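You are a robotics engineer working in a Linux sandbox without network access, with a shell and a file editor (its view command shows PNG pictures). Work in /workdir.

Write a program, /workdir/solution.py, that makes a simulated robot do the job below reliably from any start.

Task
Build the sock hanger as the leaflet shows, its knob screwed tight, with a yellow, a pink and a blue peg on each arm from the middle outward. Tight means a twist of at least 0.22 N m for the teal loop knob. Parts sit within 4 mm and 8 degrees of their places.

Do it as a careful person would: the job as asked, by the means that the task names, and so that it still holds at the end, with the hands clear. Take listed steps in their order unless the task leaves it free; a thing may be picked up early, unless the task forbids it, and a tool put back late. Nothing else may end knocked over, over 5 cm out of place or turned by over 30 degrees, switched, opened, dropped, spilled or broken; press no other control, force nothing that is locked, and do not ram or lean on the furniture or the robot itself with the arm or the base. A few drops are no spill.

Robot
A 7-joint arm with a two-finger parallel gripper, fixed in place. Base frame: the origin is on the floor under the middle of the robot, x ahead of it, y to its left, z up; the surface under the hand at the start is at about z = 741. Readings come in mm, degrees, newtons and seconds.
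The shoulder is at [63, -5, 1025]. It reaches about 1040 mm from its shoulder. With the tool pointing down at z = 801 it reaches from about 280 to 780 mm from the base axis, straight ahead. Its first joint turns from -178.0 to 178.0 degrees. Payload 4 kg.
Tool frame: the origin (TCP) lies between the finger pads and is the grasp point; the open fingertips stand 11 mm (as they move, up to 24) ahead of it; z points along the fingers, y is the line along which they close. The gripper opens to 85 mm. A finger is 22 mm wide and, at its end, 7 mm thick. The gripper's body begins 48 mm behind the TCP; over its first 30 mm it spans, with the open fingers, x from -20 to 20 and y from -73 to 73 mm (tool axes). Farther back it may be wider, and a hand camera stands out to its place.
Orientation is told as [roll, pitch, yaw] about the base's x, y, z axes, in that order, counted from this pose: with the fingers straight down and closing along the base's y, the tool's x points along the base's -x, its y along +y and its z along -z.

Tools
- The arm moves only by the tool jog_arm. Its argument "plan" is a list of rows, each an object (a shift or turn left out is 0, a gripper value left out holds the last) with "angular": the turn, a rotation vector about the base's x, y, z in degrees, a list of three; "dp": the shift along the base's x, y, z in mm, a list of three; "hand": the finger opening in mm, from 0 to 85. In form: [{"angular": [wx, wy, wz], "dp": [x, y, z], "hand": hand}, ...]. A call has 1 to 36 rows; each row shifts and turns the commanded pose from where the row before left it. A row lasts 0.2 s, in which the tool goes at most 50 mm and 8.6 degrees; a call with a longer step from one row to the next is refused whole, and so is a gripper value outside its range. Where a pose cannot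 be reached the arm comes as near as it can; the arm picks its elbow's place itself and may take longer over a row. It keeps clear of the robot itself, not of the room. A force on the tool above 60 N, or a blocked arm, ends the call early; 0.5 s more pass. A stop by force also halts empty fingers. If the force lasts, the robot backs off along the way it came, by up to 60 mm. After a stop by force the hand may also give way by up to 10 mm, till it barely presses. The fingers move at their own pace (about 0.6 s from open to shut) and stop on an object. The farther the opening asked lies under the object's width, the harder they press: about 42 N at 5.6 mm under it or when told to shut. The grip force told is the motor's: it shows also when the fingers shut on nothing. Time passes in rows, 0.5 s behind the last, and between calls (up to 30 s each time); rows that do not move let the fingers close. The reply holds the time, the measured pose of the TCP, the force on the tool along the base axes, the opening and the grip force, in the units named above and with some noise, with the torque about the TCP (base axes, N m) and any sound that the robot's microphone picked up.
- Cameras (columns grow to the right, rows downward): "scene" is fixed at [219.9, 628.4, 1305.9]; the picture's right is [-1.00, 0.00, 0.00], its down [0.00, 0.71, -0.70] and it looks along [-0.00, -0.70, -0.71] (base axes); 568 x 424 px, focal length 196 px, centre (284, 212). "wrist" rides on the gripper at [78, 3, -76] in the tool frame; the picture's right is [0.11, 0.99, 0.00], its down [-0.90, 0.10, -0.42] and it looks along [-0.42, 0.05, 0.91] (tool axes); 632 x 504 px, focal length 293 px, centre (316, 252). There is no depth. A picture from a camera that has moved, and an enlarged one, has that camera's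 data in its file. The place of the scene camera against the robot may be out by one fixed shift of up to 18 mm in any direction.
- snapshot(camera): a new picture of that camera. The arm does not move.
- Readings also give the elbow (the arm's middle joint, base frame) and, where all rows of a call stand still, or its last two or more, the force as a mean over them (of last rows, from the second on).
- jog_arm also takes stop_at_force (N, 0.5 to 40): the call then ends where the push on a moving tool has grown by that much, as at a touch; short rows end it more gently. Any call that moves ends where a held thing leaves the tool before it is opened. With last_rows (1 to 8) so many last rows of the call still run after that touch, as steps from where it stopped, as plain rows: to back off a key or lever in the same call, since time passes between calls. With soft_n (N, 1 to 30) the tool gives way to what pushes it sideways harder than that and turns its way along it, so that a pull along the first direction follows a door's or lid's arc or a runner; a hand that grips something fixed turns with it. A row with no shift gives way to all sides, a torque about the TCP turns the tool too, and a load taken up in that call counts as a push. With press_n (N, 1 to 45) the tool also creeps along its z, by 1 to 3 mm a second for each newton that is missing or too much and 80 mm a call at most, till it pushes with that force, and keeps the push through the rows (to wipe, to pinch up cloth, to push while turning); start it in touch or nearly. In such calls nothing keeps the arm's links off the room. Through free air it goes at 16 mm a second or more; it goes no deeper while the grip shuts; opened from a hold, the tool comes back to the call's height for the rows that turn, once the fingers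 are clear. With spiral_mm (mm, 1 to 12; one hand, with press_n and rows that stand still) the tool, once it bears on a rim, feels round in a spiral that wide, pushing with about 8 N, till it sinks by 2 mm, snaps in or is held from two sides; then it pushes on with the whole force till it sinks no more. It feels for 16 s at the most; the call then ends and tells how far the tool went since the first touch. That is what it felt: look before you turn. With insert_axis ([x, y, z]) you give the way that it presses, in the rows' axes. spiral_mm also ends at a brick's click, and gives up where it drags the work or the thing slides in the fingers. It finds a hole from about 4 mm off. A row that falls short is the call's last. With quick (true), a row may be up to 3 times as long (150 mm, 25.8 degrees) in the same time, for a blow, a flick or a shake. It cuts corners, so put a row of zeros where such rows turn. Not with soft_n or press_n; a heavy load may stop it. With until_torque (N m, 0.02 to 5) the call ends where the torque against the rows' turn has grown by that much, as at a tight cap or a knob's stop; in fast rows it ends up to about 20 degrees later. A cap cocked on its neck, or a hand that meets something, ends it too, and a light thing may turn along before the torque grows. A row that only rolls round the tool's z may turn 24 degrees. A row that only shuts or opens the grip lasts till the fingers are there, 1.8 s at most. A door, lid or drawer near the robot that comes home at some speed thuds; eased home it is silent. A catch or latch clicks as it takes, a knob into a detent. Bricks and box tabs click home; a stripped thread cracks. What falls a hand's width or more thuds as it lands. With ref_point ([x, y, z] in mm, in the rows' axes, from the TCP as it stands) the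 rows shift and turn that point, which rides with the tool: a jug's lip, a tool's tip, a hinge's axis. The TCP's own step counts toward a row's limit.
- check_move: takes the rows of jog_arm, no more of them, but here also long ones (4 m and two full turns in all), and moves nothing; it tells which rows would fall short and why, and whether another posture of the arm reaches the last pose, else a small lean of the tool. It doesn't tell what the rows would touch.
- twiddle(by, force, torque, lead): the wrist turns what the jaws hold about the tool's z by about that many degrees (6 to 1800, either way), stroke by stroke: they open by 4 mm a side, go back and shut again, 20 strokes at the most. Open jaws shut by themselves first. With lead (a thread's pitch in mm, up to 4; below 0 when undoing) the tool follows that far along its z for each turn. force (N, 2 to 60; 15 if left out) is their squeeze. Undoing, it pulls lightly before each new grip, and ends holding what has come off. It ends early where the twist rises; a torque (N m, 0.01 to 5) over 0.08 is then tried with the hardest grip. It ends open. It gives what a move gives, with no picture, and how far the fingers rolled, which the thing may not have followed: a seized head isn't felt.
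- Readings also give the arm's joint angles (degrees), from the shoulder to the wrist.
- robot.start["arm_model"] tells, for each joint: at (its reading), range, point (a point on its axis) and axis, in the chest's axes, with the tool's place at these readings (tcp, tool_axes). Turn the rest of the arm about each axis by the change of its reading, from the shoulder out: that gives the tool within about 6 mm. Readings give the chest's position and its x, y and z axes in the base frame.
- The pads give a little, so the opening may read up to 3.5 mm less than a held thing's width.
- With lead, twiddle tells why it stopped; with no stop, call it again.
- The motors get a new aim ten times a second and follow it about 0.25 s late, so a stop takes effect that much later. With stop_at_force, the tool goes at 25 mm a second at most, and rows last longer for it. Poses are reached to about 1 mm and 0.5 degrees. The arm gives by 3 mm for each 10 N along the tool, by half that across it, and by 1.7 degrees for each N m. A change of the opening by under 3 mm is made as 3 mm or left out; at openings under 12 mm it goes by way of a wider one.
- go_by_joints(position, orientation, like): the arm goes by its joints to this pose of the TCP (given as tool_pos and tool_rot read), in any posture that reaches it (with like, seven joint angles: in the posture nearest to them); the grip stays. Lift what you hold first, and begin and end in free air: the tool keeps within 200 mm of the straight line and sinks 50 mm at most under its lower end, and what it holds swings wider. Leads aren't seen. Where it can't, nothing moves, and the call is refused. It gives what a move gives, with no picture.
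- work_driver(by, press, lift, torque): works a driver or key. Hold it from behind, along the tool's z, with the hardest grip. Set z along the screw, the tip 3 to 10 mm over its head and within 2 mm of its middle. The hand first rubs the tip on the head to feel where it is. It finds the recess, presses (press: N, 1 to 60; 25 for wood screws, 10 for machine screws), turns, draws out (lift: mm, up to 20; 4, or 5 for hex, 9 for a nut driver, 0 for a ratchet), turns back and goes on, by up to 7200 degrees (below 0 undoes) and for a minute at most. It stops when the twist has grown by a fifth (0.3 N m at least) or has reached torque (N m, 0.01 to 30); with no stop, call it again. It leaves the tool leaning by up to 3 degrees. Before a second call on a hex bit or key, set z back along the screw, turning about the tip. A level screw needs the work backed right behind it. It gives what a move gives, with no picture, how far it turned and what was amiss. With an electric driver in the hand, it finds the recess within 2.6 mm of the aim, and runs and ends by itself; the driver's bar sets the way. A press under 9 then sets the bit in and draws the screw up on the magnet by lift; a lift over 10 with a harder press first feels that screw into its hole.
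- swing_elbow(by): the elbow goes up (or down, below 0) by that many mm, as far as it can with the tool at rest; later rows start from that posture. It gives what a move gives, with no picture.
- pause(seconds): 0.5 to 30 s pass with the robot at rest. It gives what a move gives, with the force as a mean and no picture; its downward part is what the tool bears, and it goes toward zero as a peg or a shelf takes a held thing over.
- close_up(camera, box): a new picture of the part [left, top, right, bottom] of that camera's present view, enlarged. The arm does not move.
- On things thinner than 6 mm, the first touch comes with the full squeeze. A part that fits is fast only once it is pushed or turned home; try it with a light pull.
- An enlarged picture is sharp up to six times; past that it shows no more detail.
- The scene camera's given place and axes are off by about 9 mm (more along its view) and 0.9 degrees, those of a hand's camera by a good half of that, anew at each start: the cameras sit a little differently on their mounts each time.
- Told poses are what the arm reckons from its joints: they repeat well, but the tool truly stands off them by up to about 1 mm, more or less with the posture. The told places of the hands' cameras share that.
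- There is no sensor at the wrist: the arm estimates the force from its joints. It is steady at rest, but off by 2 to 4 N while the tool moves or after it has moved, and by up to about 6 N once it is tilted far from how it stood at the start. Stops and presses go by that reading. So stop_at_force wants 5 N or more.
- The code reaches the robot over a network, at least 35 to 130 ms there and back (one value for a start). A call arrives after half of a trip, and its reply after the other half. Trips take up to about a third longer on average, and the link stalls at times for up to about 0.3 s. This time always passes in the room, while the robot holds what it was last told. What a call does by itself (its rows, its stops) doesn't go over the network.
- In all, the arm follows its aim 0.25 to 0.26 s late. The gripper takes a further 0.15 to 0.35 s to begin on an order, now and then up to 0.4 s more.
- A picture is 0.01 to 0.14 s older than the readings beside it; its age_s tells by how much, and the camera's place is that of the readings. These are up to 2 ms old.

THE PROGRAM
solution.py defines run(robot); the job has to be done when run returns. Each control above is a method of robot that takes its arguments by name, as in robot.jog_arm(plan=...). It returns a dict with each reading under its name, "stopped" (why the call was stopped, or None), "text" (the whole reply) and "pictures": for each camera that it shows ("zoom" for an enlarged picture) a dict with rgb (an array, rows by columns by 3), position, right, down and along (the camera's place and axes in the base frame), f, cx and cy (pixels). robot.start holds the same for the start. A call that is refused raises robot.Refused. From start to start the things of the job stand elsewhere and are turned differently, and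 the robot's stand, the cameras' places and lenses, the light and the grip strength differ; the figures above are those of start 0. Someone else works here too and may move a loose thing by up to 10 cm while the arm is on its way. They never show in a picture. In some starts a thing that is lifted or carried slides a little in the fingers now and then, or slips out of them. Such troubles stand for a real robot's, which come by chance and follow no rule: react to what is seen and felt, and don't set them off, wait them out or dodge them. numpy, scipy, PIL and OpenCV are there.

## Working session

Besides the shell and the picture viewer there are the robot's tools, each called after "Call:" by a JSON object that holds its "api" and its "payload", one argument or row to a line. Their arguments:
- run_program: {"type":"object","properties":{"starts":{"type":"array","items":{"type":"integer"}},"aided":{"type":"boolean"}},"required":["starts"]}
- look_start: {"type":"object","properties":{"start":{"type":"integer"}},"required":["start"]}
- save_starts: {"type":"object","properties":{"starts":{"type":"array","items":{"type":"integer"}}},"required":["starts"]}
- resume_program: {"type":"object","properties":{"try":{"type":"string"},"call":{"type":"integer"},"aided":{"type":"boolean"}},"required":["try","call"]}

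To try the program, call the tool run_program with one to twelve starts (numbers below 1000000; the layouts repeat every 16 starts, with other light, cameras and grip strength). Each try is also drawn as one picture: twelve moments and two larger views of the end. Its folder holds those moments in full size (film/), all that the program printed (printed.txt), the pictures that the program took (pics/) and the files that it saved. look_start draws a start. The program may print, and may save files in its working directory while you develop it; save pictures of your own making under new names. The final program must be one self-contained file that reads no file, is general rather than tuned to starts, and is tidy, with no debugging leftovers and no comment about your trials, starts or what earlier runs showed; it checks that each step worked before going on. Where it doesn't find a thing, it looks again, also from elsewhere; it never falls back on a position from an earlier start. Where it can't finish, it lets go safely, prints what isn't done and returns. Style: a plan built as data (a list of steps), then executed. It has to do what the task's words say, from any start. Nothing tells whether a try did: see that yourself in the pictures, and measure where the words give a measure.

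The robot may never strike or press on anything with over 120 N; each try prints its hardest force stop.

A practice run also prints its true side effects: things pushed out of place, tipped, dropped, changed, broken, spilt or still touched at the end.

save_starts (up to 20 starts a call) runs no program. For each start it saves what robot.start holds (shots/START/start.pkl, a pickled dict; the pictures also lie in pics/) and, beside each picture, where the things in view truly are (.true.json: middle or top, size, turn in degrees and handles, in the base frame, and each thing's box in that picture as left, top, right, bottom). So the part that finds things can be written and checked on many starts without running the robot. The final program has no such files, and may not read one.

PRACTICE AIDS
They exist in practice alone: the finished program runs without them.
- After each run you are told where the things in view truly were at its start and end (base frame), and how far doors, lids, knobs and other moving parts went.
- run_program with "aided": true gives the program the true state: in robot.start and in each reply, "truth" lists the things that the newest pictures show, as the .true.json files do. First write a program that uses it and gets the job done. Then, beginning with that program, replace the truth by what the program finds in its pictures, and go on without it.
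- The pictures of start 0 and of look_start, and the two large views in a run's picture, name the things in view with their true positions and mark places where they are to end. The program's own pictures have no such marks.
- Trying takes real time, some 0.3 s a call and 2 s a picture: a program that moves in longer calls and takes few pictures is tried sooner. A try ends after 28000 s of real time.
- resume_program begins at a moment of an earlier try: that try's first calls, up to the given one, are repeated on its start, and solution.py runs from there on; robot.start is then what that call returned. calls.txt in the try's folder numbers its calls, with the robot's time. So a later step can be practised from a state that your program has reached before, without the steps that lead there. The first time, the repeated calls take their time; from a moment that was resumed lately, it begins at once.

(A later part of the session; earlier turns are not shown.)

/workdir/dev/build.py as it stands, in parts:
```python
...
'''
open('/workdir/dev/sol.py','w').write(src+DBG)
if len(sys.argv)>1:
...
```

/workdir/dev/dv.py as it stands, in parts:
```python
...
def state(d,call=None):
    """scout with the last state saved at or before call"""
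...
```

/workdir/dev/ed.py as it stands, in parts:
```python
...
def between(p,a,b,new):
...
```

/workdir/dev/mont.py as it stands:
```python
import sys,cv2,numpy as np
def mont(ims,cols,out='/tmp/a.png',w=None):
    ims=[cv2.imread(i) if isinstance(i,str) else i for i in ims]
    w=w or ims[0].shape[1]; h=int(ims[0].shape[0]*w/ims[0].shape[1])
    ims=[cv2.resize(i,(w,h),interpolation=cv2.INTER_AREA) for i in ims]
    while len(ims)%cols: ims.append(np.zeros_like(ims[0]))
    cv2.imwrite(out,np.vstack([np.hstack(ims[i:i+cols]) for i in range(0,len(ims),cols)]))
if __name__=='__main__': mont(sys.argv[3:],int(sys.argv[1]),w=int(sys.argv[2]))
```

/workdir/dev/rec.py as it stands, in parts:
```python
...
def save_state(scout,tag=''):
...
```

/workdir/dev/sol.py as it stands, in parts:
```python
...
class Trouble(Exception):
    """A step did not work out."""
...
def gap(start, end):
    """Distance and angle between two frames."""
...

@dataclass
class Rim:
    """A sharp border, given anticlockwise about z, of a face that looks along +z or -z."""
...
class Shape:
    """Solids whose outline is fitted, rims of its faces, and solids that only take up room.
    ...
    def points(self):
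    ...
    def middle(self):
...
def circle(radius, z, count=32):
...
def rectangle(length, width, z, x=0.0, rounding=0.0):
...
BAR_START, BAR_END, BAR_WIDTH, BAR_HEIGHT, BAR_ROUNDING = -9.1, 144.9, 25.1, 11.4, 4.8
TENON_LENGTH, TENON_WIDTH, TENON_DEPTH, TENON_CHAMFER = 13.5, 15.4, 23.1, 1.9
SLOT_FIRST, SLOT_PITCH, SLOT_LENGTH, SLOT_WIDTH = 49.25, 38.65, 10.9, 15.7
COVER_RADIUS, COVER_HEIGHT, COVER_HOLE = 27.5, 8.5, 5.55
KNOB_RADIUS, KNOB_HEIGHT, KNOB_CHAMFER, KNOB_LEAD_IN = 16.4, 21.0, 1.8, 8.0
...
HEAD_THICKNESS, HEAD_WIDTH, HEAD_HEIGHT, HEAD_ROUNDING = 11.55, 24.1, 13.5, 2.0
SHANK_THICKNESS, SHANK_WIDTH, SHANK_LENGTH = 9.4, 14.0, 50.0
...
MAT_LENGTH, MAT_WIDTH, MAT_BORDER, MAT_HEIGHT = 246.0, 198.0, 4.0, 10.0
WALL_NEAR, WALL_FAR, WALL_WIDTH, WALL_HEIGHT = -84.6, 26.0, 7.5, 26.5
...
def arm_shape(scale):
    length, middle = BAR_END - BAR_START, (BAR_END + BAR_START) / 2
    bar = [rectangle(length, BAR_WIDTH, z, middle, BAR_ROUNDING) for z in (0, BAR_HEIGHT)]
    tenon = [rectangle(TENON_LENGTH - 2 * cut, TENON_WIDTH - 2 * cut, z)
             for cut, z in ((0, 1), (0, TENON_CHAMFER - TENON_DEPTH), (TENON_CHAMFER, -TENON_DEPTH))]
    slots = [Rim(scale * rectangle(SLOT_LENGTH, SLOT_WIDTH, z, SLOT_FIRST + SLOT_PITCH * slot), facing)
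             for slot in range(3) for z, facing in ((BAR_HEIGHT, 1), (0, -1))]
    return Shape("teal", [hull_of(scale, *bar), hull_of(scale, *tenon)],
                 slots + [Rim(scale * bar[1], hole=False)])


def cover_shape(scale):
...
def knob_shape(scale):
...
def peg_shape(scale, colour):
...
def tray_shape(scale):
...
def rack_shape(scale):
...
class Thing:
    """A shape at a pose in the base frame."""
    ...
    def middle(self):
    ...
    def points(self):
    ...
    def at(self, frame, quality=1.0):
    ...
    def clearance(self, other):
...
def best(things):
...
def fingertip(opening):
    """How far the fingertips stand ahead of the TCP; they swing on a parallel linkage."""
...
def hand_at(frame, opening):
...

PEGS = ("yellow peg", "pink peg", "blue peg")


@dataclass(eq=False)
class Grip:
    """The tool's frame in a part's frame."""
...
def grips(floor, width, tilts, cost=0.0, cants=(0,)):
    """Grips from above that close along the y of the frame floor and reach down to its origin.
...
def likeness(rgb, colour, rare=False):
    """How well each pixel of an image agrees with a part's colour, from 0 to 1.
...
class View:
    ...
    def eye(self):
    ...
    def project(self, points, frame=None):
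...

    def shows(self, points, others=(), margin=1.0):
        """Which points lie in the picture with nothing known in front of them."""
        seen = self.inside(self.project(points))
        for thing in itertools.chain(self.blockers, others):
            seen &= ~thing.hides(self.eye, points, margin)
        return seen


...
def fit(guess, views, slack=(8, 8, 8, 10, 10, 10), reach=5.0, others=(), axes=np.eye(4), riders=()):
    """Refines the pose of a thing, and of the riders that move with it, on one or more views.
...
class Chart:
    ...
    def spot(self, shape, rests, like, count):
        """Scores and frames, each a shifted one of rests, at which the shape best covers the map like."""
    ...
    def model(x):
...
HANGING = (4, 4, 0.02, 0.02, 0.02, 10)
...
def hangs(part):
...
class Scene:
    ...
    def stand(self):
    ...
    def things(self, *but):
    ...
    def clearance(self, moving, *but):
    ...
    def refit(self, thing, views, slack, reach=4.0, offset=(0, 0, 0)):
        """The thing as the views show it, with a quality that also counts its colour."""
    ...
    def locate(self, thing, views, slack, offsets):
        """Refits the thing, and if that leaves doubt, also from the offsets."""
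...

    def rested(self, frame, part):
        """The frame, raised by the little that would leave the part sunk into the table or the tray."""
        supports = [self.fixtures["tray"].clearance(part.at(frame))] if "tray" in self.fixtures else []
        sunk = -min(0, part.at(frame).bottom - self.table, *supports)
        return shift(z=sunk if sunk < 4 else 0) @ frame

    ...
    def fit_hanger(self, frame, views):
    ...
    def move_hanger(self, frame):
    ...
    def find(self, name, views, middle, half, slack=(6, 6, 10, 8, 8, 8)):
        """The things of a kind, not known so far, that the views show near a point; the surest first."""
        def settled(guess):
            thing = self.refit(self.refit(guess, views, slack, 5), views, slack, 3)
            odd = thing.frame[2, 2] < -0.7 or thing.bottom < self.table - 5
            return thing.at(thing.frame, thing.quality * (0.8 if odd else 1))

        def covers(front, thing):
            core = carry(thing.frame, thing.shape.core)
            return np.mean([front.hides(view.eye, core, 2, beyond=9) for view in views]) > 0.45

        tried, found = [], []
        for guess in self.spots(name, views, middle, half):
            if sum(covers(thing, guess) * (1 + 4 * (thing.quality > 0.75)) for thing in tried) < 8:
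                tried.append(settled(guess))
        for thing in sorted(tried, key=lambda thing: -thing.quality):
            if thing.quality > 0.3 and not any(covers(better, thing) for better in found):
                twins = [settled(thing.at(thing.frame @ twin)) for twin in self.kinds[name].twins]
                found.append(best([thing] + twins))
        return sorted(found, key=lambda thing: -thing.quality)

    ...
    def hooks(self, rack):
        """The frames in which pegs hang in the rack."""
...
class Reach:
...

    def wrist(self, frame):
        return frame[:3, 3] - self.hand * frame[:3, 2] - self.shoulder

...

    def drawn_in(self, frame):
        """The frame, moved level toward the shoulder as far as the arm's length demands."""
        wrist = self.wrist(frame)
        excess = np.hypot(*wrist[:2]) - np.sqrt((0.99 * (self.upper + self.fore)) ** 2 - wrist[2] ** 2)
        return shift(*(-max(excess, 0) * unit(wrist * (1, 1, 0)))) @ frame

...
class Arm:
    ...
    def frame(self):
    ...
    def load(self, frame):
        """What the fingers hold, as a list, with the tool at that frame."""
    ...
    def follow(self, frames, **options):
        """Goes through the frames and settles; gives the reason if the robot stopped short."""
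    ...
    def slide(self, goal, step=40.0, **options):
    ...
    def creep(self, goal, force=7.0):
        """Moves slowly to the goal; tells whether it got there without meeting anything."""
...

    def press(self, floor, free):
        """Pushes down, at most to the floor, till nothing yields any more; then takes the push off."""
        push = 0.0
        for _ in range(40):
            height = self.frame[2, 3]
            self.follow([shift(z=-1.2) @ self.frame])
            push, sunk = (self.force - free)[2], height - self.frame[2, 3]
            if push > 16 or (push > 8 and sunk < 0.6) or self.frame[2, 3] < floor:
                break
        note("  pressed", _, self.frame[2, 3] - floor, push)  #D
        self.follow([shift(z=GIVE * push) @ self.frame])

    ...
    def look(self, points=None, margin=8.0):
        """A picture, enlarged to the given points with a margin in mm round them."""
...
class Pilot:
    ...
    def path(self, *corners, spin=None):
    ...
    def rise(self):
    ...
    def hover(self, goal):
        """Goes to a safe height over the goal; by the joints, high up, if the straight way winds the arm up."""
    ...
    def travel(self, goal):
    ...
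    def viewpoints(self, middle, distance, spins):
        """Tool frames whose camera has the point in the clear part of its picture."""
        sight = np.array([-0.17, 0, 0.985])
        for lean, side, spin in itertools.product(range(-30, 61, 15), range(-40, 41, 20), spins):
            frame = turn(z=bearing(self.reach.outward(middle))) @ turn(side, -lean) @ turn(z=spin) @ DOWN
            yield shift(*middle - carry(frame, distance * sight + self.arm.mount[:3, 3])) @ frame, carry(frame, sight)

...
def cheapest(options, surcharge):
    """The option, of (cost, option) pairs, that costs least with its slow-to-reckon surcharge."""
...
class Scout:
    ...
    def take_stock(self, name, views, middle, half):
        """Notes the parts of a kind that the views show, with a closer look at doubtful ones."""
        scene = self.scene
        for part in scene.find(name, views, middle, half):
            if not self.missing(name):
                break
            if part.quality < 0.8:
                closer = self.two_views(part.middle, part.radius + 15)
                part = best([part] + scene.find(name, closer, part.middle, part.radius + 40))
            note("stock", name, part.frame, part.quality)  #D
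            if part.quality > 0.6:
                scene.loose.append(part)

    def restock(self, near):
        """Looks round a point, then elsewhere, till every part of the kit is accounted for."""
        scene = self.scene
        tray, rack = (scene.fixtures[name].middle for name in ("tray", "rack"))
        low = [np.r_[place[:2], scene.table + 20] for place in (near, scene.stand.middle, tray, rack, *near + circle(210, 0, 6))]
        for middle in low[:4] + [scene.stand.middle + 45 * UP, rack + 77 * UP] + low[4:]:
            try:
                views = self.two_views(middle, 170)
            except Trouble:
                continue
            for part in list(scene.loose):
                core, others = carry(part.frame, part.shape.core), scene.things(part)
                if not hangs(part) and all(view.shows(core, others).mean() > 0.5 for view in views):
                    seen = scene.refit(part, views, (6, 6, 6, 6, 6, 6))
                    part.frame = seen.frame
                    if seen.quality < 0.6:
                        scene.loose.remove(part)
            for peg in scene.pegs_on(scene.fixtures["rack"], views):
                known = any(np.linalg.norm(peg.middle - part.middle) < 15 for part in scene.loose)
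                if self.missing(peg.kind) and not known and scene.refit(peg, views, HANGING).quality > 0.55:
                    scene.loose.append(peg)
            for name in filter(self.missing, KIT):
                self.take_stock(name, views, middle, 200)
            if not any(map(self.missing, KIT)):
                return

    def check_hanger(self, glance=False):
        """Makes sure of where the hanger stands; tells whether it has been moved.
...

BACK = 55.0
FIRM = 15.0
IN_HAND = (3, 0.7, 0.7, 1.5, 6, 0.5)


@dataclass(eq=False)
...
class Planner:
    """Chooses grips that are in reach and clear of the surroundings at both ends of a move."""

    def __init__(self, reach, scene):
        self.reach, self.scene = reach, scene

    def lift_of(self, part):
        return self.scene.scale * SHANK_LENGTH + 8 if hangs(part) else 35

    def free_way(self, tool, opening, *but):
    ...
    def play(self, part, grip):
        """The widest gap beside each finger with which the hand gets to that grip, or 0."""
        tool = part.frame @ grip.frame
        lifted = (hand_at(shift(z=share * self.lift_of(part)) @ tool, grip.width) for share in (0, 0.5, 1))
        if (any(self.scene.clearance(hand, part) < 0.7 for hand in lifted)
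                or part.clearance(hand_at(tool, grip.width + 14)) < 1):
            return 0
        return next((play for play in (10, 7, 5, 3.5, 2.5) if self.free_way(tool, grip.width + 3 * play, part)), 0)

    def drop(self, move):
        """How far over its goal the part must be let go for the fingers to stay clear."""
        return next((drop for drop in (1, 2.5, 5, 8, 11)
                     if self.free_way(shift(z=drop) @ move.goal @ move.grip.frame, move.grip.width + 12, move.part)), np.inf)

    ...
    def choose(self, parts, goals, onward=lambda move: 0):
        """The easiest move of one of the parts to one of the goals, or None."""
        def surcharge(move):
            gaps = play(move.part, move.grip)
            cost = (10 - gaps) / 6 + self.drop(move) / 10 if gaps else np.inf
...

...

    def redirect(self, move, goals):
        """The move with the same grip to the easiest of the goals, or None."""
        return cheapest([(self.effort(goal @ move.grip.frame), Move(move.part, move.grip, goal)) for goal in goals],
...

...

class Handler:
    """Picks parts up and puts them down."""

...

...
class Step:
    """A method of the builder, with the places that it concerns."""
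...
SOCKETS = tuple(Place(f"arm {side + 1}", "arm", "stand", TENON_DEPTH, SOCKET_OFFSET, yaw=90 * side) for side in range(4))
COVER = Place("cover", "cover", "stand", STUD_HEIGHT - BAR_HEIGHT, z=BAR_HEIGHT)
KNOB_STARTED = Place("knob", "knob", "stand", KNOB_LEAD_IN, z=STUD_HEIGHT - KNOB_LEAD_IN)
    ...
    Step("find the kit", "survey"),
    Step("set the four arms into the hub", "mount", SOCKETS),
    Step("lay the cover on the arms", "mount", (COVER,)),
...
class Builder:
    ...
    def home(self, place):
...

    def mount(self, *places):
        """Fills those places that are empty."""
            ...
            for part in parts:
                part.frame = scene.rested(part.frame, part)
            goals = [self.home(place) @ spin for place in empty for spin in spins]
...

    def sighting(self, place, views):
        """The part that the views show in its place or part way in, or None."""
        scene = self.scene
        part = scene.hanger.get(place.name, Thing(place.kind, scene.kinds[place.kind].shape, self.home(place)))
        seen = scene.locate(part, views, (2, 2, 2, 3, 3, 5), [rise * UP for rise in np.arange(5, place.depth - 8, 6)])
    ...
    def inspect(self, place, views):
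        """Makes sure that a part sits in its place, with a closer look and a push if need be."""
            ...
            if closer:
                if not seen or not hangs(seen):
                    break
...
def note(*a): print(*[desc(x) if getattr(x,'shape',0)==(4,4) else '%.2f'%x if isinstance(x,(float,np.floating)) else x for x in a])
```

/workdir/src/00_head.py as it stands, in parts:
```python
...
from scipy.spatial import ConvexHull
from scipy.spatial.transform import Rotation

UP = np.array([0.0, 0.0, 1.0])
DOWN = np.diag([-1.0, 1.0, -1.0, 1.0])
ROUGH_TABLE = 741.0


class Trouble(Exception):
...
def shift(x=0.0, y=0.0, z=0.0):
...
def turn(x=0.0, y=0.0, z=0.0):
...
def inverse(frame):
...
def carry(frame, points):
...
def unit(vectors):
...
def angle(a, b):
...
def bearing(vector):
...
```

```bash
cd /workdir && cp -r src /tmp/src_019 && python3 - <<'E'
import sys; sys.path.insert(0,'dev'); from ed import *
between(15,'@dataclass\nclass Kind:',None,'''def end_on(grip):
    """Whether, with the tool at this frame of a peg, the camera looks along the shank."""
    return angle(carry(grip, ROUGH_CAMERA), UP) < 25


@dataclass
class Lie:
    """How a part is turned as it is let go and once it has settled; an arm may bridge the tray's walls."""
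    released: np.ndarray
    settled: np.ndarray
    cost: float = 0.0
    bridging: bool = False


@dataclass
class Kind:
    """A sort of thing.

    Each rest is a way it may be found lying, with the height of its middle over the table;
    twins are poses that look much the same, and spins the turns about its z that change nothing.
    Grips are firm enough for mounting it, holds only for laying it down anew in one of its lies.
    Pushes are ways for the shut fingers to bear on its top.
    """
    shape: Shape
    rests: list
    yaw_step: int
    twins: list = field(default_factory=list)
    spins: tuple = (0,)
    grips: list = field(default_factory=list)
    holds: list = field(default_factory=list)
    lies: list = field(default_factory=list)
    pushes: list = field(default_factory=list)


def pushes_on(height):
    return [push for spin in (0, 90) for push in grips(turn(z=spin) @ shift(z=height), 0, BOTH_WAYS)]


def arm_kind(scale):
    width, height = scale * BAR_WIDTH, scale * BAR_HEIGHT
    firm, holds = grips(shift(14, 0, 1.5), width, (0, -12, 12, -24, 24)), []
    for x in (32, 45, 60, 80, 105):
        firm += grips(shift(x, 0, -3), width, BOTH_WAYS, x / 60)
        holds += grips(shift(x, 0, -3), width, BOTH_WAYS, x / 60, (-15, 15, -24, 24, -33, 33))
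        holds += grips(shift(x, 0, height - 1.5) @ turn(x=180), width, BOTH_WAYS, x / 60)
        for side in (-90, 90):
            firm += grips(shift(x, 0, height / 2) @ turn(x=side) @ shift(z=-6), height, BOTH_WAYS, 1 + x / 60)
    for grip in firm:
        camera_faces_away_from_hub = grip.frame[0, 0] > 0
        grip.cost += 3 * camera_faces_away_from_hub
    floors = [shift(z=-3) @ turn(x=180)] + [shift(z=z) @ turn(x=side) @ shift(z=-9) for z in (-10, -17) for side in (-90, 90)]
    for floor in floors:
        holds += grips(floor @ turn(z=90), scale * TENON_LENGTH, (*BOTH_WAYS, -53, 53), 1)
    slope = turn(y=np.degrees(np.arctan(TENON_DEPTH / BAR_END)))
    lies = ([Lie(turn(x=roll), turn(), abs(roll) / 15, True) for roll in (0, -25, 25, -40, 40, -55, 55)]
            + [Lie(lie, lie, cost) for lie, cost in ((slope, 0.5), (turn(x=-90), 5), (turn(x=90), 5), (turn(x=180), 12))])
    bar = shift(scale * BAR_MIDDLE, 0, height / 2)
    return Kind(arm_shape(scale), [(turn(), 30), (turn(y=12), 10), (turn(x=90), 18), (turn(x=-90), 18), (turn(x=180), 22)],
                5, [bar @ turn(*axis) @ inverse(bar) for axis in 180 * np.eye(3)], (0,), firm, holds, lies, pushes_on(height))


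def cover_kind(scale):
    firm = [grip for spin in ALL_ROUND for z, cost in ((-2, 0), (1.5, 1.5))
            for grip in grips(turn(z=spin) @ shift(z=z), 2 * scale * COVER_RADIUS, (0, 12, 24, *STEEP), cost)]
    return Kind(cover_shape(scale), [(turn(), 21), (turn(), 8)], 180, [], ALL_ROUND, firm, [], [Lie(turn(), turn())])


def knob_kind(scale):
    width, lying, firm, holds = 2 * scale * KNOB_RADIUS, turn(y=90), [], []
    for spin in ALL_ROUND:
        firm += grips(turn(z=spin) @ shift(z=4), width, (0, 12, 24))
        for z, cost in ((2, 0), (6, 0.5)):
            firm += grips(turn(z=spin) @ shift(-5, 0, z), width, STEEP, cost)
        holds += grips(turn(z=spin) @ shift(10, 0, KNOB_HEIGHT / 2) @ inverse(lying), width, BOTH_WAYS)
    return Kind(knob_shape(scale), [(turn(), 28)] + [(lying @ turn(z=a), 22) for a in (0, 60, 120)], 15,
                [turn(z=a) for a in (36, 72, 108, 144)], ALL_ROUND, firm, holds, [Lie(turn(), turn()), Lie(lying, lying, 2)])


def peg_kind(scale, colour):
    thickness, width, lying, holds = scale * HEAD_THICKNESS, scale * HEAD_WIDTH, turn(y=90), []
    firm = grips(turn(z=90) @ shift(z=2.5), thickness, BOTH_WAYS) + grips(shift(z=2.5), width, BOTH_WAYS, 1)
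    for spin in (0, 180):
        firm += grips(turn(z=spin + 90) @ shift(-8, 0, 0), thickness, STEEP, 2)
        firm += grips(turn(z=spin) @ shift(-12, 0, -7.5), width, (35, 45), 2)
        for side, across, down in ((0, width, 4), (90, thickness, 6)):
            firm += grips(turn(z=spin + side) @ shift(down, 0, HEAD_HEIGHT / 2) @ inverse(lying), across, (*BOTH_WAYS, -53, 53), 4)
    for grip in firm:
        grip.cost += end_on(grip.frame) * (7 if grip.width == width else 1.5)
    return Kind(peg_shape(scale, colour), [(lying, 10)], 10, [turn(z=90)], (0, 180), firm, holds, [Lie(lying, lying, 3)],
                pushes_on(scale * HEAD_HEIGHT))


def kinds_of(scale):
    return {"tray": Kind(tray_shape(scale), [(turn(), MAT_HEIGHT)], 4, [turn(z=180)]),
            "rack": Kind(rack_shape(scale), [(turn(), MAT_HEIGHT)], 4),
            "arm": arm_kind(scale), "cover": cover_kind(scale), "knob": knob_kind(scale),
            **{name: peg_kind(scale, name.split()[0]) for name in PEGS}}
''')
sub(15,'''"blue peg")
''','''"blue peg")
BOTH_WAYS = (0, -12, 12, -24, 24, -35, 35, -45, 45)
STEEP = (35, 45, 53)
ALL_ROUND = tuple(range(0, 360, 15))
''')
sub(15,"thickness, width, lying, holds = scale * HEAD_THICKNESS, scale * HEAD_WIDTH, turn(y=90), []","thickness, width, lying = scale * HEAD_THICKNESS, scale * HEAD_WIDTH, turn(y=90)")
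sub(15,"(0, 180), firm, holds, [Lie","(0, 180), firm, [], [Lie")
sub('src/00_head.py',"ROUGH_TABLE = 741.0\n","ROUGH_TABLE = 741.0\nROUGH_CAMERA = (78.0, 0.0, -76.0)\n")
sub(10,"TENON_LENGTH, TENON_WIDTH,","BAR_MIDDLE = (BAR_START + BAR_END) / 2\nTENON_LENGTH, TENON_WIDTH,")
sub(10,'''    length, middle = BAR_END - BAR_START, (BAR_END + BAR_START) / 2
    bar = [rectangle(length, BAR_WIDTH, z, middle, BAR_ROUNDING) for z in (0, BAR_HEIGHT)]''','''    bar = [rectangle(BAR_END - BAR_START, BAR_WIDTH, z, BAR_MIDDLE, BAR_ROUNDING) for z in (0, BAR_HEIGHT)]''')

between(40,'    def wrist(self, frame):','    def drawn_in(','''    def wrist(self, frames):
        return frames[..., :3, 3] - self.hand * frames[..., :3, 2] - self.shoulder

    def outward(self, point):
        return unit((point - self.shoulder) * (1, 1, 0))

    def joints(self, frames):
        """The seven joint angles for a frame or for each of a stack of frames."""
        wrist = self.wrist(frames)
        x, y, z = np.split(wrist, 3, axis=-1)
        bend = np.arccos(np.clip((x * x + y * y + z * z - self.upper ** 2 - self.fore ** 2) / (2 * self.upper * self.fore), -1, 1))
        pitch = np.arctan2(np.hypot(x, y), z) + np.arctan2(self.upper * np.sin(bend), self.fore + self.upper * np.cos(bend))
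        out = unit(wrist * (1, 1, 0))
        forearm = np.stack([out * np.cos(pitch) - UP * np.sin(pitch), np.cross(UP, out), out * np.sin(pitch) + UP * np.cos(pitch)], -2)
        rest = (forearm @ frames[..., :3, :3])[..., None, :, :]
        return np.degrees(np.concatenate([
            np.arctan2(y, x), pitch - bend, 0 * bend, bend, -np.arctan2(rest[..., 1, 2], rest[..., 0, 2]),
            np.arccos(np.clip(rest[..., 2, 2], -1, 1)), np.arctan2(rest[..., 2, 1], rest[..., 2, 0])], -1))

    def strain(self, frames):
        """Zero for a comfortable pose, growing toward the joints' ends, infinite beyond them."""
        bend, twist, flex, roll = np.moveaxis(self.joints(frames), -1, 0)[3:]
        shares = np.array([(36 - bend) / 20, (bend - 122) / 18, (abs(twist) - 70) / 50,
                           (35 - flex) / 20, (flex - 102) / 11, (abs(roll) - 140) / 32])
        return np.where(shares > 1, np.inf, np.maximum(shares, 0) ** 2).sum(0)

''')
sub(40,'''    def press(self, floor, free):''','''    def stir(self, radius):
        """Feels round in a level spiral, keeping the push that the hand has, and ends in its middle."""
        turns = np.linspace(0, 3, 31)[1:]
        self.follow([shift(*carry(turn(z=360 * done), (radius * min(1, done / 2), 0, 0))) @ self.frame for done in turns]
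                    + [self.frame])

    def press(self, floor, free):''')
E
cat > src/65_planner.py <<'E'
# ---------------------------------------------------------------- choosing grips

BACK = 55.0


@dataclass(eq=False)
class Goal:
    """The frame in which a part is to be let go, and the one in which it will come to rest."""
    frame: np.ndarray
    settled: np.ndarray = None
    cost: float = 0.0


@dataclass(eq=False)
class Move:
    part: Thing
    grip: Grip
    goal: Goal


class Planner:
    """Chooses grips that are in reach and clear of the surroundings at both ends of a move."""

    def __init__(self, reach, scene):
        self.reach, self.scene = reach, scene

    def lift_of(self, part):
        return self.scene.scale * SHANK_LENGTH + 8 if hangs(part) else 35

    def free_way(self, tool, opening, *but):
        return all(self.scene.clearance(hand_at(tool @ shift(z=-back), opening), *but) > 0.7 for back in (0, 25, BACK))

    def play(self, part, grip):
        """The widest gap beside each finger with which the hand gets to that grip, or 0."""
        tool = part.frame @ grip.frame
        lifted = (hand_at(shift(z=share * self.lift_of(part)) @ tool, grip.width) for share in (0, 0.5, 1))
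        if (any(self.scene.clearance(hand, part) < 0.7 for hand in lifted)
                or part.clearance(hand_at(tool, grip.width + 14)) < 1):
            return 0
        return next((play for play in (10, 7, 5, 3.5, 2.5) if self.free_way(tool, grip.width + 3 * play, part)), 0)

    def drop(self, move):
        """How far over its goal the part must be let go for the fingers to stay clear."""
        tool = move.goal.frame @ move.grip.frame
        drops = itertools.takewhile(lambda drop: self.free_way(shift(z=drop) @ tool, move.grip.width + 12, move.part),
                                    (11, 8, 5, 2.5, 1))
        return min(drops, default=np.inf)

    def effort(self, tools):
        strain = np.maximum(self.reach.strain(tools), self.reach.strain(shift(z=60) @ tools))
        return np.where(tools[..., 2, 2] < 0.1, strain, np.inf)

    def takings(self, part, grips):
        """Costs and grips with which the hand reaches the part from above."""
        tools = part.frame @ np.array([grip.frame for grip in grips])
        return [(grip.cost + effort, grip) for grip, tool, effort in zip(grips, tools, self.effort(tools))
                if tool[2, 2] < -0.4 and effort < np.inf]

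    def can_take(self, part):
        kind = self.scene.kinds[part.kind]
        return any(self.play(part, grip) for _, grip in self.takings(part, kind.grips + kind.holds))

    def puttings(self, part, grip, goals):
        """Costs and moves that bring the part, so gripped, to goals within reach."""
        efforts = self.effort(np.reshape([goal.frame for goal in goals], (-1, 4, 4)) @ grip.frame)
        return [(goal.cost + effort, Move(part, grip, goal)) for goal, effort in zip(goals, efforts) if effort < np.inf]

    def choose(self, parts, goals, holds=(), suits=lambda goal: True):
        """The easiest move of one of the parts to one of the goals, or None."""
        def surcharge(move):
            gaps = play(move.part, move.grip)
            cost = (10 - gaps) / 6 + self.drop(move) / 10 if gaps else np.inf
            return cost if cost < np.inf and suits(move.goal) else np.inf

        play = functools.cache(self.play)
        return cheapest([(first + second, move) for part in parts
                         for first, grip in self.takings(part, [*self.scene.kinds[part.kind].grips, *holds])
                         for second, move in self.puttings(part, grip, goals)], surcharge)

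    def redirect(self, move, goals):
        """The move with the same grip to the easiest of the goals, or None."""
        return cheapest(self.puttings(move.part, move.grip, goals), lambda other: self.drop(other) / 10)

    def flat_spots(self):
        """Points on the tray's floor, and the handiest ones on the table between the fixtures."""
        scene, spots = self.scene, []
        feet = np.vstack([carry(thing.frame, thing.shape.wire) for thing in (*scene.fixtures.values(), scene.hanger["foot"])])
        feet = feet[feet[:, 2] < scene.table + 15, :2]
        edges = ConvexHull(feet).equations
        grid = np.array(list(itertools.product(*map(np.arange, feet.min(0), feet.max(0), (20, 20)))))
        taken = np.vstack([carry(thing.frame, thing.shape.wire)[::3, :2] for thing in scene.things()])
        room = np.minimum(cdist(grid, taken).min(1), 30 - (grid @ edges[:, :2].T + edges[:, 2]).max(1))
        stretch = np.abs(np.linalg.norm(grid - self.reach.shoulder[:2], axis=1) - 550)
        for number in np.argsort(stretch / 4 - room):
            if room[number] > 55 and all(np.linalg.norm(grid[number] - spot[:2]) > 70 for spot in spots):
                spots.append(np.r_[grid[number], scene.table])
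        bays = ((WALL_NEAR + WALL_FAR) / 2, (WALL_FAR + MAT_LENGTH / 2) / 2)
        return spots[:5] + list(carry(scene.fixtures["tray"].frame, [(x, y, 0) for x in bays for y in (-60, 0, 60)]))

    def resting_places(self, part):
        """Goals on the tray, on the table and in the rack where there is room for the part."""
        def laid(lie, bridging):
            shape = Shape("teal", part.shape.solids[:1]) if bridging else part.shape
            return shift(*-carry(lie, shape.middle)[:2], 0.5 - carry(lie, shape.points)[:, 2].min()) @ lie

        scene, kind, goals = self.scene, self.scene.kinds[part.kind], []
        tray, rack = scene.fixtures["tray"], scene.fixtures["rack"]
        flats = [shift(*spot) @ turn(z=bearing(tray.frame[:3, 0]) + yaw) for spot in self.flat_spots() for yaw in range(0, 360, 30)]
        bridges = [tray.frame @ shift(*scene.scale * np.array([(WALL_NEAR + WALL_FAR) / 2, y, WALL_HEIGHT]))
                   @ turn(z=way + skew) @ shift(-7) for y in (-60, -20, 20, 60) for way in (0, 180) for skew in (0, -20, 20)]
        for lie in kind.lies:
            spin = min((turn(z=spin) for spin in kind.spins), key=lambda spin: angle((lie.released @ spin)[2, :3], part.frame[2, :3]))
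            released, settled = (laid(way @ spin, lie.bridging) for way in (lie.released, lie.settled))
            for base in bridges if lie.bridging else flats:
                there = [part.at(base @ released), part.at(base @ settled)]
                if all(tray.clearance(each) > (0 if lie.bridging else 0.3) and scene.clearance(each.at(shift(z=8) @ each.frame), part, tray) > 8 for each in there):
                    goals.append(Goal(base @ released, base @ settled, lie.cost))
        for hook in scene.hooks(rack) if part.kind in PEGS else ():
            if scene.clearance(part.at(hook), part, rack) > 3:
                goals += [Goal(hook @ turn(z=spin), hook) for spin in kind.spins]
        return goals

    def without(self, *parts):
        """A planner for the scene as it will be once these loose parts are gone."""
        scene = copy.copy(self.scene)
        scene.loose, scene.hanger = [part for part in scene.loose if part not in parts], dict(scene.hanger)
        return Planner(self.reach, scene)

    def stopover(self, part, goals, later=None):
        """The first move of the shortest chain that brings the part to one of the goals, or None.

        The moves after the first are made in the scene of the planner later.
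        """
        @functools.cache
        def leads_on(stop, stops_left):
            if not stops_left:
                return later.choose([part.at(stop.settled)], goals)
            return later.choose([part.at(stop.settled)], [other for other in stops if other.cost < stop.cost], holds,
                                lambda other: leads_on(other, stops_left - 1))

        later, stops, holds = (later or self).without(part), self.resting_places(part), self.scene.kinds[part.kind].holds
        moves = (self.choose([part], stops, holds, functools.partial(leads_on, stops_left=count)) for count in range(3))
        return next(filter(None, moves), None)
E
python3 - <<'E'
import sys; sys.path.insert(0,'/workdir/dev'); from ed import *
sub('/workdir/src/00_head.py',"from scipy.spatial.transform","from scipy.spatial.distance import cdist\nfrom scipy.spatial.transform")
between(70,'BACK = 55.0','class Handler:','''FIRM = 15.0


''')
E
cat dev/build.py
```

```text
import glob,sys
src='\n\n'.join(open(f).read() for f in sorted(glob.glob('/workdir/src/*.py')))
DBG='''
def desc(T): return np.r_[T[:3,3],Rotation.from_matrix(T[:3,:3]).as_euler('xyz',degrees=True)].round(1)
def note(*a): print(*[desc(x) if getattr(x,'shape',0)==(4,4) else '%.2f'%x if isinstance(x,(float,np.floating)) else x for x in a])
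'''
open('/workdir/dev/sol.py','w').write(src+DBG)
if len(sys.argv)>1:
    if sys.argv[1]=='final': out=''.join(l for l in src.splitlines(True) if not l.rstrip().endswith('#D'))
    else: out=src+DBG+'\n\n'+open('/workdir/dev/rec.py').read()+''.join('\n\n'+open(f).read() for f in sys.argv[2:])+'\nrun=recorded(run)\n'
    open('/workdir/solution.py','w').write(out)
```

```bash
cd /workdir && cat > src/70_handler.py <<'E'
# ---------------------------------------------------------------- taking and putting

FIRM = 15.0


class Handler:
    """Picks parts up and puts them down."""

    def __init__(self, scout):
        self.scout, self.pilot, self.arm, self.scene = scout, scout.pilot, scout.arm, scout.scene
        self.planner = Planner(self.arm.reach, self.scene)
        self.move = None

    def reach_for(self, part, grip, slack):
        """Brings the open fingers round a part, after a last look at it."""
        arm, scene = self.arm, self.scene
        near = arm.reach.drawn_in(part.frame @ grip.frame @ shift(z=-BACK))
        self.pilot.rise()
        arm.grip(grip.width + 2 * self.planner.play(part, grip))
        self.pilot.hover(near)
        if self.scout.check_hanger(glance=True):
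            raise Trouble("the stand has been moved")
        self.pilot.travel(near)
        views = [arm.look(part.points, 20)]
        seen = scene.locate(part, views, slack, circle(5, 0, 6))
        note("  seen", inverse(part.frame) @ seen.frame, seen.quality)  #D
        if seen.quality < 0.5 or scene.righted(seen, views, part) is not seen:
            if part in scene.loose:
                scene.loose.remove(part)
            raise Trouble(f"the {part.kind} does not lie as expected")
        part.frame = scene.rested(seen.frame, part)
        tool = part.frame @ grip.frame
        arm.slide(tool @ shift(z=-32))
        if not all(arm.creep(tool @ shift(z=-left)) for left in (18, 4, 0)) and gap(arm.frame, tool)[0] > 3:
            self.back_off()
            raise Trouble(f"the fingers met something on their way to the {part.kind}")

    def take(self, move):
        arm, part, grip, self.move = self.arm, move.part, move.grip, move
        note("take", part.kind, part.frame, "grip", grip.frame, grip.width, grip.cost, self.planner.play(part, grip))  #D
        self.reach_for(part, grip, HANGING if hangs(part) else (5, 5, 0.7, 2.5, 2.5, 5))
        arm.grip(0)
        note("  shut", arm.opening, inverse(part.frame @ grip.frame) @ arm.frame, arm.force)  #D
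        self.scene.loose.remove(part)
        if abs(arm.opening - grip.width) > 4:
            self.let_go(max(arm.opening, grip.width))
            raise Trouble(f"the fingers did not get the {part.kind}")
        arm.held = part.at(inverse(arm.frame) @ part.frame)
        arm.held.frame[1, 3] = inverse(grip.frame)[1, 3]
        arm.slide(shift(z=self.planner.lift_of(part)) @ arm.frame, 10)

    def view_held(self, points=np.zeros((0, 3))):
        """Measures how the part sits in the fingers, in a picture that also shows the points."""
        def slipped(tilt, sag):
            guess = held.at(shift(z=-sag) @ pads @ turn(y=tilt) @ inverse(pads) @ held.frame)
            return fit(guess, [view], (3, 0.7, 0.7, 1.5, 0.1 if blind else 6, 0.5), 3, self.scene.things(), view.tool)

        arm = self.arm
        view = arm.look(np.vstack([arm.load(arm.frame)[0].points, points]))
        held = view.blockers.pop()
        blind = held.kind in PEGS and end_on(inverse(arm.held.frame))
        pads = view.tool @ shift(z=fingertip(arm.opening) - 7)
        seen = slipped(0, 0)
        for enough, tilts, sags in ((0.75, (0, -7, 7, -15, 15), (0, 3, 7)), (0.5, range(-90, 91, 10), (0,))):
            if seen.quality < enough:
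                other = best(slipped(tilt, sag) for tilt in tilts for sag in sags)
                seen = other if other.quality > seen.quality + 0.2 else seen
        note("  held", inverse(held.frame) @ seen.frame, seen.quality, arm.opening, "blind" * blind)  #D
        arm.held = held.at(inverse(view.tool) @ (seen if seen.quality > 0.4 else held).frame, seen.quality)
        view.blockers += arm.load(view.tool)
        return view

    def line_up(self, host, seat):
        """Measures the held part and its host in one picture."""
        scene, view = self.scene, self.view_held(carry(host.frame @ seat, circle(40, 0)))
        if self.arm.held.quality <= 0.4:
            raise Trouble(f"the {self.arm.held.kind} sits askew in the fingers")
        if host is scene.stand:
            seen = scene.fit_hanger(host.frame, [view])
            note("  host", inverse(host.frame) @ seen.frame, seen.quality)  #D
            if seen.quality > 0.6:
                scene.move_hanger(seen.frame)
        elif host.kind == "arm":
            seen = scene.refit(host, [view], (3, 3, 0.1, 0.2, 0.2, 2))
            note("  host", inverse(host.frame) @ seen.frame, seen.quality)  #D
            if seen.quality > 0.6:
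                host.frame = seen.frame

    def aim(self, goals):
        """The easiest way on to one of the goals, with the part as it now sits in the fingers."""
        grip = Grip(inverse(self.arm.held.frame), self.move.grip.width, 0)
        move = self.planner.redirect(Move(self.move.part, grip, None), goals) or self.planner.redirect(self.move, goals)
        if not move:
            raise Trouble(f"the {self.arm.held.kind} cannot be set down with this grip")
        return move

    def enter(self, rim, radius):
        """Lowers the part by 6 mm from where it meets the rim, feeling round if it is held up."""
        arm = self.arm
        if not arm.creep(shift(z=1) @ rim):
            return False
        for step, sunk in ((4.5, 3.5), (2.5, 6)):
            arm.slide(shift(z=-step) @ arm.frame, 2)
            for share in (0.6, 1):
                if (arm.frame - rim)[2, 3] + sunk > 1.6:
                    note("  stir", sunk, (arm.frame - rim)[:3, 3], arm.force)  #D
                    arm.stir(share * radius)
            note("  entered", sunk, (arm.frame - rim)[:3, 3], arm.force)  #D
            if (arm.frame - rim)[2, 3] + sunk > 2.5:
                return False
        return True

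    def insert(self, host, seats, depth):
        """Lowers the held part by depth into the handiest of the host's seats and lets go; gives that seat."""
        def tool(height):
            return shift(z=height) @ host.frame @ seat @ inverse(arm.held.frame)

        arm, moved, snug = self.arm, True, host.kind == "arm"
        while moved:
            move = self.aim([Goal(host.frame @ seat) for seat in seats])
            seat, drop = inverse(host.frame) @ move.goal.frame, self.planner.drop(move)
            self.pilot.hover(tool(depth + 16))
            moved = self.scout.check_hanger(glance=host.kind == "rack")
        self.pilot.travel(tool(depth + 16))
        for radius in (2, 3, 4):
            for height in (7, 3):
                self.line_up(host, seat)
                arm.creep(tool(depth + height))
            free = arm.force
            if self.enter(tool(depth), radius):
                arm.creep(shift(z=(tool(drop) - arm.frame)[2, 3]) @ arm.frame, FIRM if snug else 7)
                if snug:
                    arm.press(tool(-2.5)[2, 3], free)
                self.view_held()
                off = inverse(host.frame @ seat) @ arm.frame @ arm.held.frame
                note("  down", drop, off, arm.force - free)  #D
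                if (arm.held.quality > 0.4 and np.hypot(*off[:2, 3]) < 4 and angle(off[:3, 2], UP) < 10
                        and off[2, 3] < max(drop + 3.5, depth - 12)):
                    self.let_go(move.grip.width)
                    return seat
            arm.slide(shift(z=(tool(depth + 10) - arm.frame)[2, 3]) @ arm.frame, 10)
            self.aim([Goal(host.frame @ seat)])
        raise Trouble(f"the {arm.held.kind} does not go in")

    def push_home(self, part, home):
        """Presses a part that stands proud down with the shut fingers."""
        def blocked(push):
            return 0 if all(self.planner.free_way(frame @ push.frame, 0, part) for frame in (part.frame, home)) else np.inf

        arm = self.arm
        push = cheapest(self.planner.takings(part.at(home), self.scene.kinds[part.kind].pushes), blocked)
        if not push:
            raise Trouble(f"the hand has no room over the {part.kind}")
        proud = (part.frame - home)[2, 3]
        tool = shift(z=proud) @ home @ push.frame
        note("push home", part.kind, proud)  #D
        self.pilot.rise()
        arm.grip(0)
        self.pilot.hover(shift(z=20) @ tool)
        if not self.scout.check_hanger():
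            self.pilot.travel(shift(z=20) @ tool)
            free = arm.force
            arm.creep(shift(z=min(3 - proud, 0)) @ tool, FIRM)
            arm.press(tool[2, 3] - proud - 2.5, free)
            arm.slide(shift(z=20) @ tool, 15)
            part.frame = home

    def set_down(self, goals):
        """Leaves the held part at the handiest of the resting places."""
        arm, scene, move = self.arm, self.scene, self.aim(goals)
        part, rack = move.part.at(move.goal.settled), scene.fixtures["rack"]
        note("set down", move.goal.frame)  #D
        if hangs(part):
            self.insert(rack, [inverse(rack.frame) @ move.goal.frame], scene.scale * SHANK_LENGTH)
        else:
            self.pilot.travel(shift(z=25) @ move.goal.frame @ move.grip.frame)
            self.view_held()
            arm.creep(shift(z=part.at(move.goal.frame).bottom - arm.load(arm.frame)[0].bottom + self.planner.drop(move)) @ arm.frame)
            self.let_go(move.grip.width)
        scene.loose.append(part)

    def unload(self):
        """Lays down what the fingers still hold."""
        if self.arm.held:
            self.set_down(self.planner.resting_places(self.move.part))

    def back_off(self):
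        self.arm.slide(self.arm.reach.drawn_in(self.arm.frame @ shift(z=-BACK)), 15)

    def let_go(self, width):
        self.arm.held = None
        self.arm.grip(width + 10)
        self.back_off()
E
python3 - <<'E'
import sys; sys.path.insert(0,'/workdir/dev'); from ed import *
sub(65,'''        """Goals on the tray, on the table and in the rack where there is room for the part."""''','''        """Goals on the tray and on the table where the part has room to lie."""''')
sub(65,'''        scene, kind, goals = self.scene, self.scene.kinds[part.kind], []
        tray, rack = scene.fixtures["tray"], scene.fixtures["rack"]
''','''        def fits(frame):
            return tray.clearance(part.at(frame)) > 0.3 and scene.clearance(part.at(shift(z=8) @ frame), part, tray) > 8

        scene, kind, tray, goals = self.scene, self.scene.kinds[part.kind], self.scene.fixtures["tray"], []
''')
between(65,'''            for base in bridges if lie.bridging else flats:''','    def without(','''            goals += [Goal(base @ released, base @ settled, lie.cost) for base in (bridges if lie.bridging else flats)
                      if fits(base @ released) and (not lie.bridging or fits(base @ settled))]
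        return goals

    def vacant_hooks(self, part):
        scene, rack = self.scene, self.scene.fixtures["rack"]
        return [Goal(hook @ turn(z=spin), hook) for hook in scene.hooks(rack) for spin in (0, 180)
                if part.kind in PEGS and scene.clearance(part.at(hook), part, rack) > 3]

''')
sub(65,'''        later, stops, holds = (later or self).without(part), self.resting_places(part), self.scene.kinds[part.kind].holds
''','''        later, holds = (later or self).without(part), self.scene.kinds[part.kind].holds
        stops = self.vacant_hooks(part) + self.resting_places(part)
''')
sub(20,'''    def shows(self, points''','''    def silhouette(self, things):
        mask = np.zeros(self.raw.shape[:2], np.uint8)
        for thing in things:
            for solid in thing.shape.solids:
                pixels = np.clip(self.project(carry(thing.frame, solid.points)), -9000, 9000)
                cv2.fillConvexPoly(mask, cv2.convexHull(np.int32(pixels.round())), 1)
        return mask > 0

    def shows(self, points''')
sub(30,'''    def rested(self''','''    def righted(self, part, views, *but):
        """The part, or the arm rolled over if the views show its tenon on the other side."""
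        def shown(arm):
            area = 10 * arm.frame[2, 2]
            for view in views:
                own = view.silhouette([arm]) & ~view.silhouette(view.blockers + alike)
                area += np.sum(likeness(view.rgb, "teal")[own] - 0.5) * np.sum((view.eye - part.middle) ** 2) / view.focus ** 2
            return area

        if part.kind != "arm":
            return part
        alike = [thing for thing in self.things(*but) if thing.shape.colour == "teal"]
        note("  righted", shown(part) - shown(part.at(part.frame @ self.kinds["arm"].twins[0])))  #D
        return max(part, part.at(part.frame @ self.kinds["arm"].twins[0], part.quality), key=shown)

    def rested(self''')
sub(30,'''            odd = thing.frame[2, 2] < -0.7 or thing.bottom < self.table - 5
            return thing.at(thing.frame, thing.quality * (0.8 if odd else 1))''','''            return thing.at(thing.frame, thing.quality * (0.8 if thing.bottom < self.table - 5 else 1))''')
sub(30,"found.append(best([thing] + twins))","found.append(self.righted(best([thing] + twins), views))")
sub(50,'''        sight = np.array([-0.17, 0, 0.985])
        for lean, side, spin in itertools.product(range(-30, 61, 15), range(-40, 41, 20), spins):''','''        sights = [unit(np.array([-0.17, aside, 1])) for aside in ((0, -0.5, 0.5) if self.arm.held else (0,))]
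        for lean, side, spin, sight in itertools.product(range(-30, 61, 15), range(-40, 41, 20), spins, sights):''')
between(80,'    def mount(self','    def sighting(','''    def goals(self, *places):
        return [Goal(self.home(place) @ turn(z=spin)) for place in places for spin in self.scene.kinds[place.kind].spins]

    def clear_ground(self, *places):
        """Moves those parts aside that the hand could no longer get at once the arms are on."""
        scene = self.scene
        for part in list(scene.loose):
            later = self.planner.without(*(other for other in scene.loose if other.kind == "arm"))
            later.scene.hanger.update({place.name: self.model(place) for place in SOCKETS})
            goals = self.goals(*(place for place in places if place.kind == part.kind))
            if goals and part in scene.loose and not later.can_take(part):
                self.shift_for_grip([part], goals, later)

    def mount(self, *places):
        """Fills those places that are empty."""
        def awkward(part):
            return part.frame[2, 2] < 0.7 or np.linalg.norm((part.middle - scene.stand.middle)[:2]) < 200

        scene, name = self.scene, places[0].kind
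        for _ in range(len(places) + 6):
            empty = [place for place in places if place.name not in scene.hanger]
            if not empty:
                return
            save_state(self.scout, name)  #D
            parts, goals = [part for part in scene.loose if part.kind == name], self.goals(*empty)
            move = self.planner.choose(filter(awkward, parts), goals) or self.planner.choose(parts, goals)
            if not move:
                self.shift_for_grip(parts, goals)
                continue
            place = min(empty, key=lambda place: gap(self.home(place), move.goal.frame)[0])
            host, seats = scene.hanger[place.host], [place.seat(scene.scale) @ turn(z=spin) for spin in scene.kinds[name].spins]
            self.handler.take(move)
            seat = self.handler.insert(host, seats, scene.scale * place.depth)
            scene.hanger[place.name] = move.part.at(host.frame @ seat)
            self.inspect(place, [self.arm.look(scene.hanger[place.name].points, 15)])
        raise Trouble(f"no grip suits the {name}")

    def shift_for_grip(self, parts, goals, later=None):
        """Lays one of the parts down anew, so that it can be gripped as the goals require."""
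        move = next(filter(None, (self.planner.stopover(part, goals, later) for part in parts)), None)
        if not move:
            raise Trouble("the part is out of the hand's reach" if parts else "a part is missing")
        self.handler.take(move)
        self.handler.set_down([move.goal])
        self.scout.restock(move.goal.frame[:3, 3])

''')
sub(80,'''    def goals(self''','''    def model(self, place):
        return Thing(place.kind, self.scene.kinds[place.kind].shape, self.home(place))

    def goals(self''')
sub(80,"part = scene.hanger.get(place.name, Thing(place.kind, scene.kinds[place.kind].shape, self.home(place)))","part = scene.hanger.get(place.name, self.model(place))")
sub(80,'''    Step("set the four arms''','''    Step("clear the ground under the hanger", "clear_ground", (COVER, KNOB_STARTED)),
    Step("set the four arms''')
sub(80,"if not seen or not hangs(seen):","if not seen or seen.frame[2, 2] < 0.95 or not scene.kinds[place.kind].pushes:")
sub(60,"                scene.loose.append(part)","                scene.loose.append(part.at(scene.rested(part.frame, part)))")
sub(60,"part.frame = seen.frame","part.frame = scene.rested(seen.frame, part)")
sub(30,'''    def rested(self, frame, part):
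        """The frame, raised by the little that would leave the part sunk into the table or the tray."""
        supports = [self.fixtures["tray"].clearance(part.at(frame))] if "tray" in self.fixtures else []
        sunk = -min(0, part.at(frame).bottom - self.table, *supports)
        return shift(z=sunk if sunk < 4 else 0) @ frame''','''    def rested(self, part):
        """The part's frame, raised by the little that would leave it sunk into the table or the tray."""
        supports = [self.fixtures["tray"].clearance(part)] if "tray" in self.fixtures else []
        sunk = -min(0, part.bottom - self.table, *supports)
        return shift(z=sunk if sunk < 4 else 0) @ part.frame''')
sub(60,"scene.rested(part.frame, part)","scene.rested(part)"); sub(60,"scene.rested(seen.frame, part)","scene.rested(seen)"); sub(70,"part.frame = scene.rested(seen.frame, part)","part.frame = seen.frame")
E
cat > dev/t32.py <<'E'
# flip test on all arm approach pictures
from dv import *
import re
for d in sorted(glob.glob('/workdir/runs/019_start*')):
    txt=open(d+'/out.txt').read(); out=[]
    for m in re.finditer(r'\[(\d+)\] take arm \[([^\]]*)\].*?\[(\d+)\]   seen',txt,re.S):
        c,i=int(m[1]),int(m[3]); p=np.array(m[2].split(),float)
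        if i-c>14: continue
        S=state(d,c); sc=S.scene; part=min(sc.loose,key=lambda t:np.linalg.norm(t.frame[:3,3]-p[:3])); v=[S.v(i)]
        seen=sc.locate(part,v,(5,5,.7,2.5,2.5,5),[]); sol.note=lambda a,x:out.append('%d:%.2f/%.0f'%(i,seen.quality,x)); sc.righted(seen,v,part)
    print(d[-8:],*out)
E
python3 dev/t32.py
```

```text
_start10 59:0.84/-36 88:0.97/20 117:0.94/13 144:0.95/13 170:0.82/186 219:0.97/123
_start11 45:0.99/135 80:0.98/175 108:0.99/149 134:0.84/137
_start12 78:1.00/118 105:1.00/122 132:1.00/120 158:0.85/-48
_start13 48:1.00/119 78:0.87/-44 107:0.84/86 134:1.00/42
_start14 50:1.00/20 77:0.00/-13 97:0.58/-107 153:0.89/-66 224:1.00/46
_start15 97:0.99/45 124:0.88/-36 151:0.88/-39 177:0.97/179
9_start2 57:0.94/10 83:0.99/218 149:0.00/-232 186:0.85/14 245:0.97/356 283:1.00/73
9_start3 52:0.98/251 80:1.00/194 107:1.00/190 135:0.88/-47
9_start5 62:0.84/-41 90:0.99/163 117:0.94/13 143:1.00/228
9_start7 52:0.99/114 355:1.00/770 395:0.00/-8 430:1.00/20 458:0.99/122
9_start8 51:1.00/20 80:0.00/3 103:1.00/32 129:0.98/183 155:0.96/89 225:1.00/97
9_start9 60:0.95/15 92:0.91/-19 122:0.96/15 151:0.84/23
```

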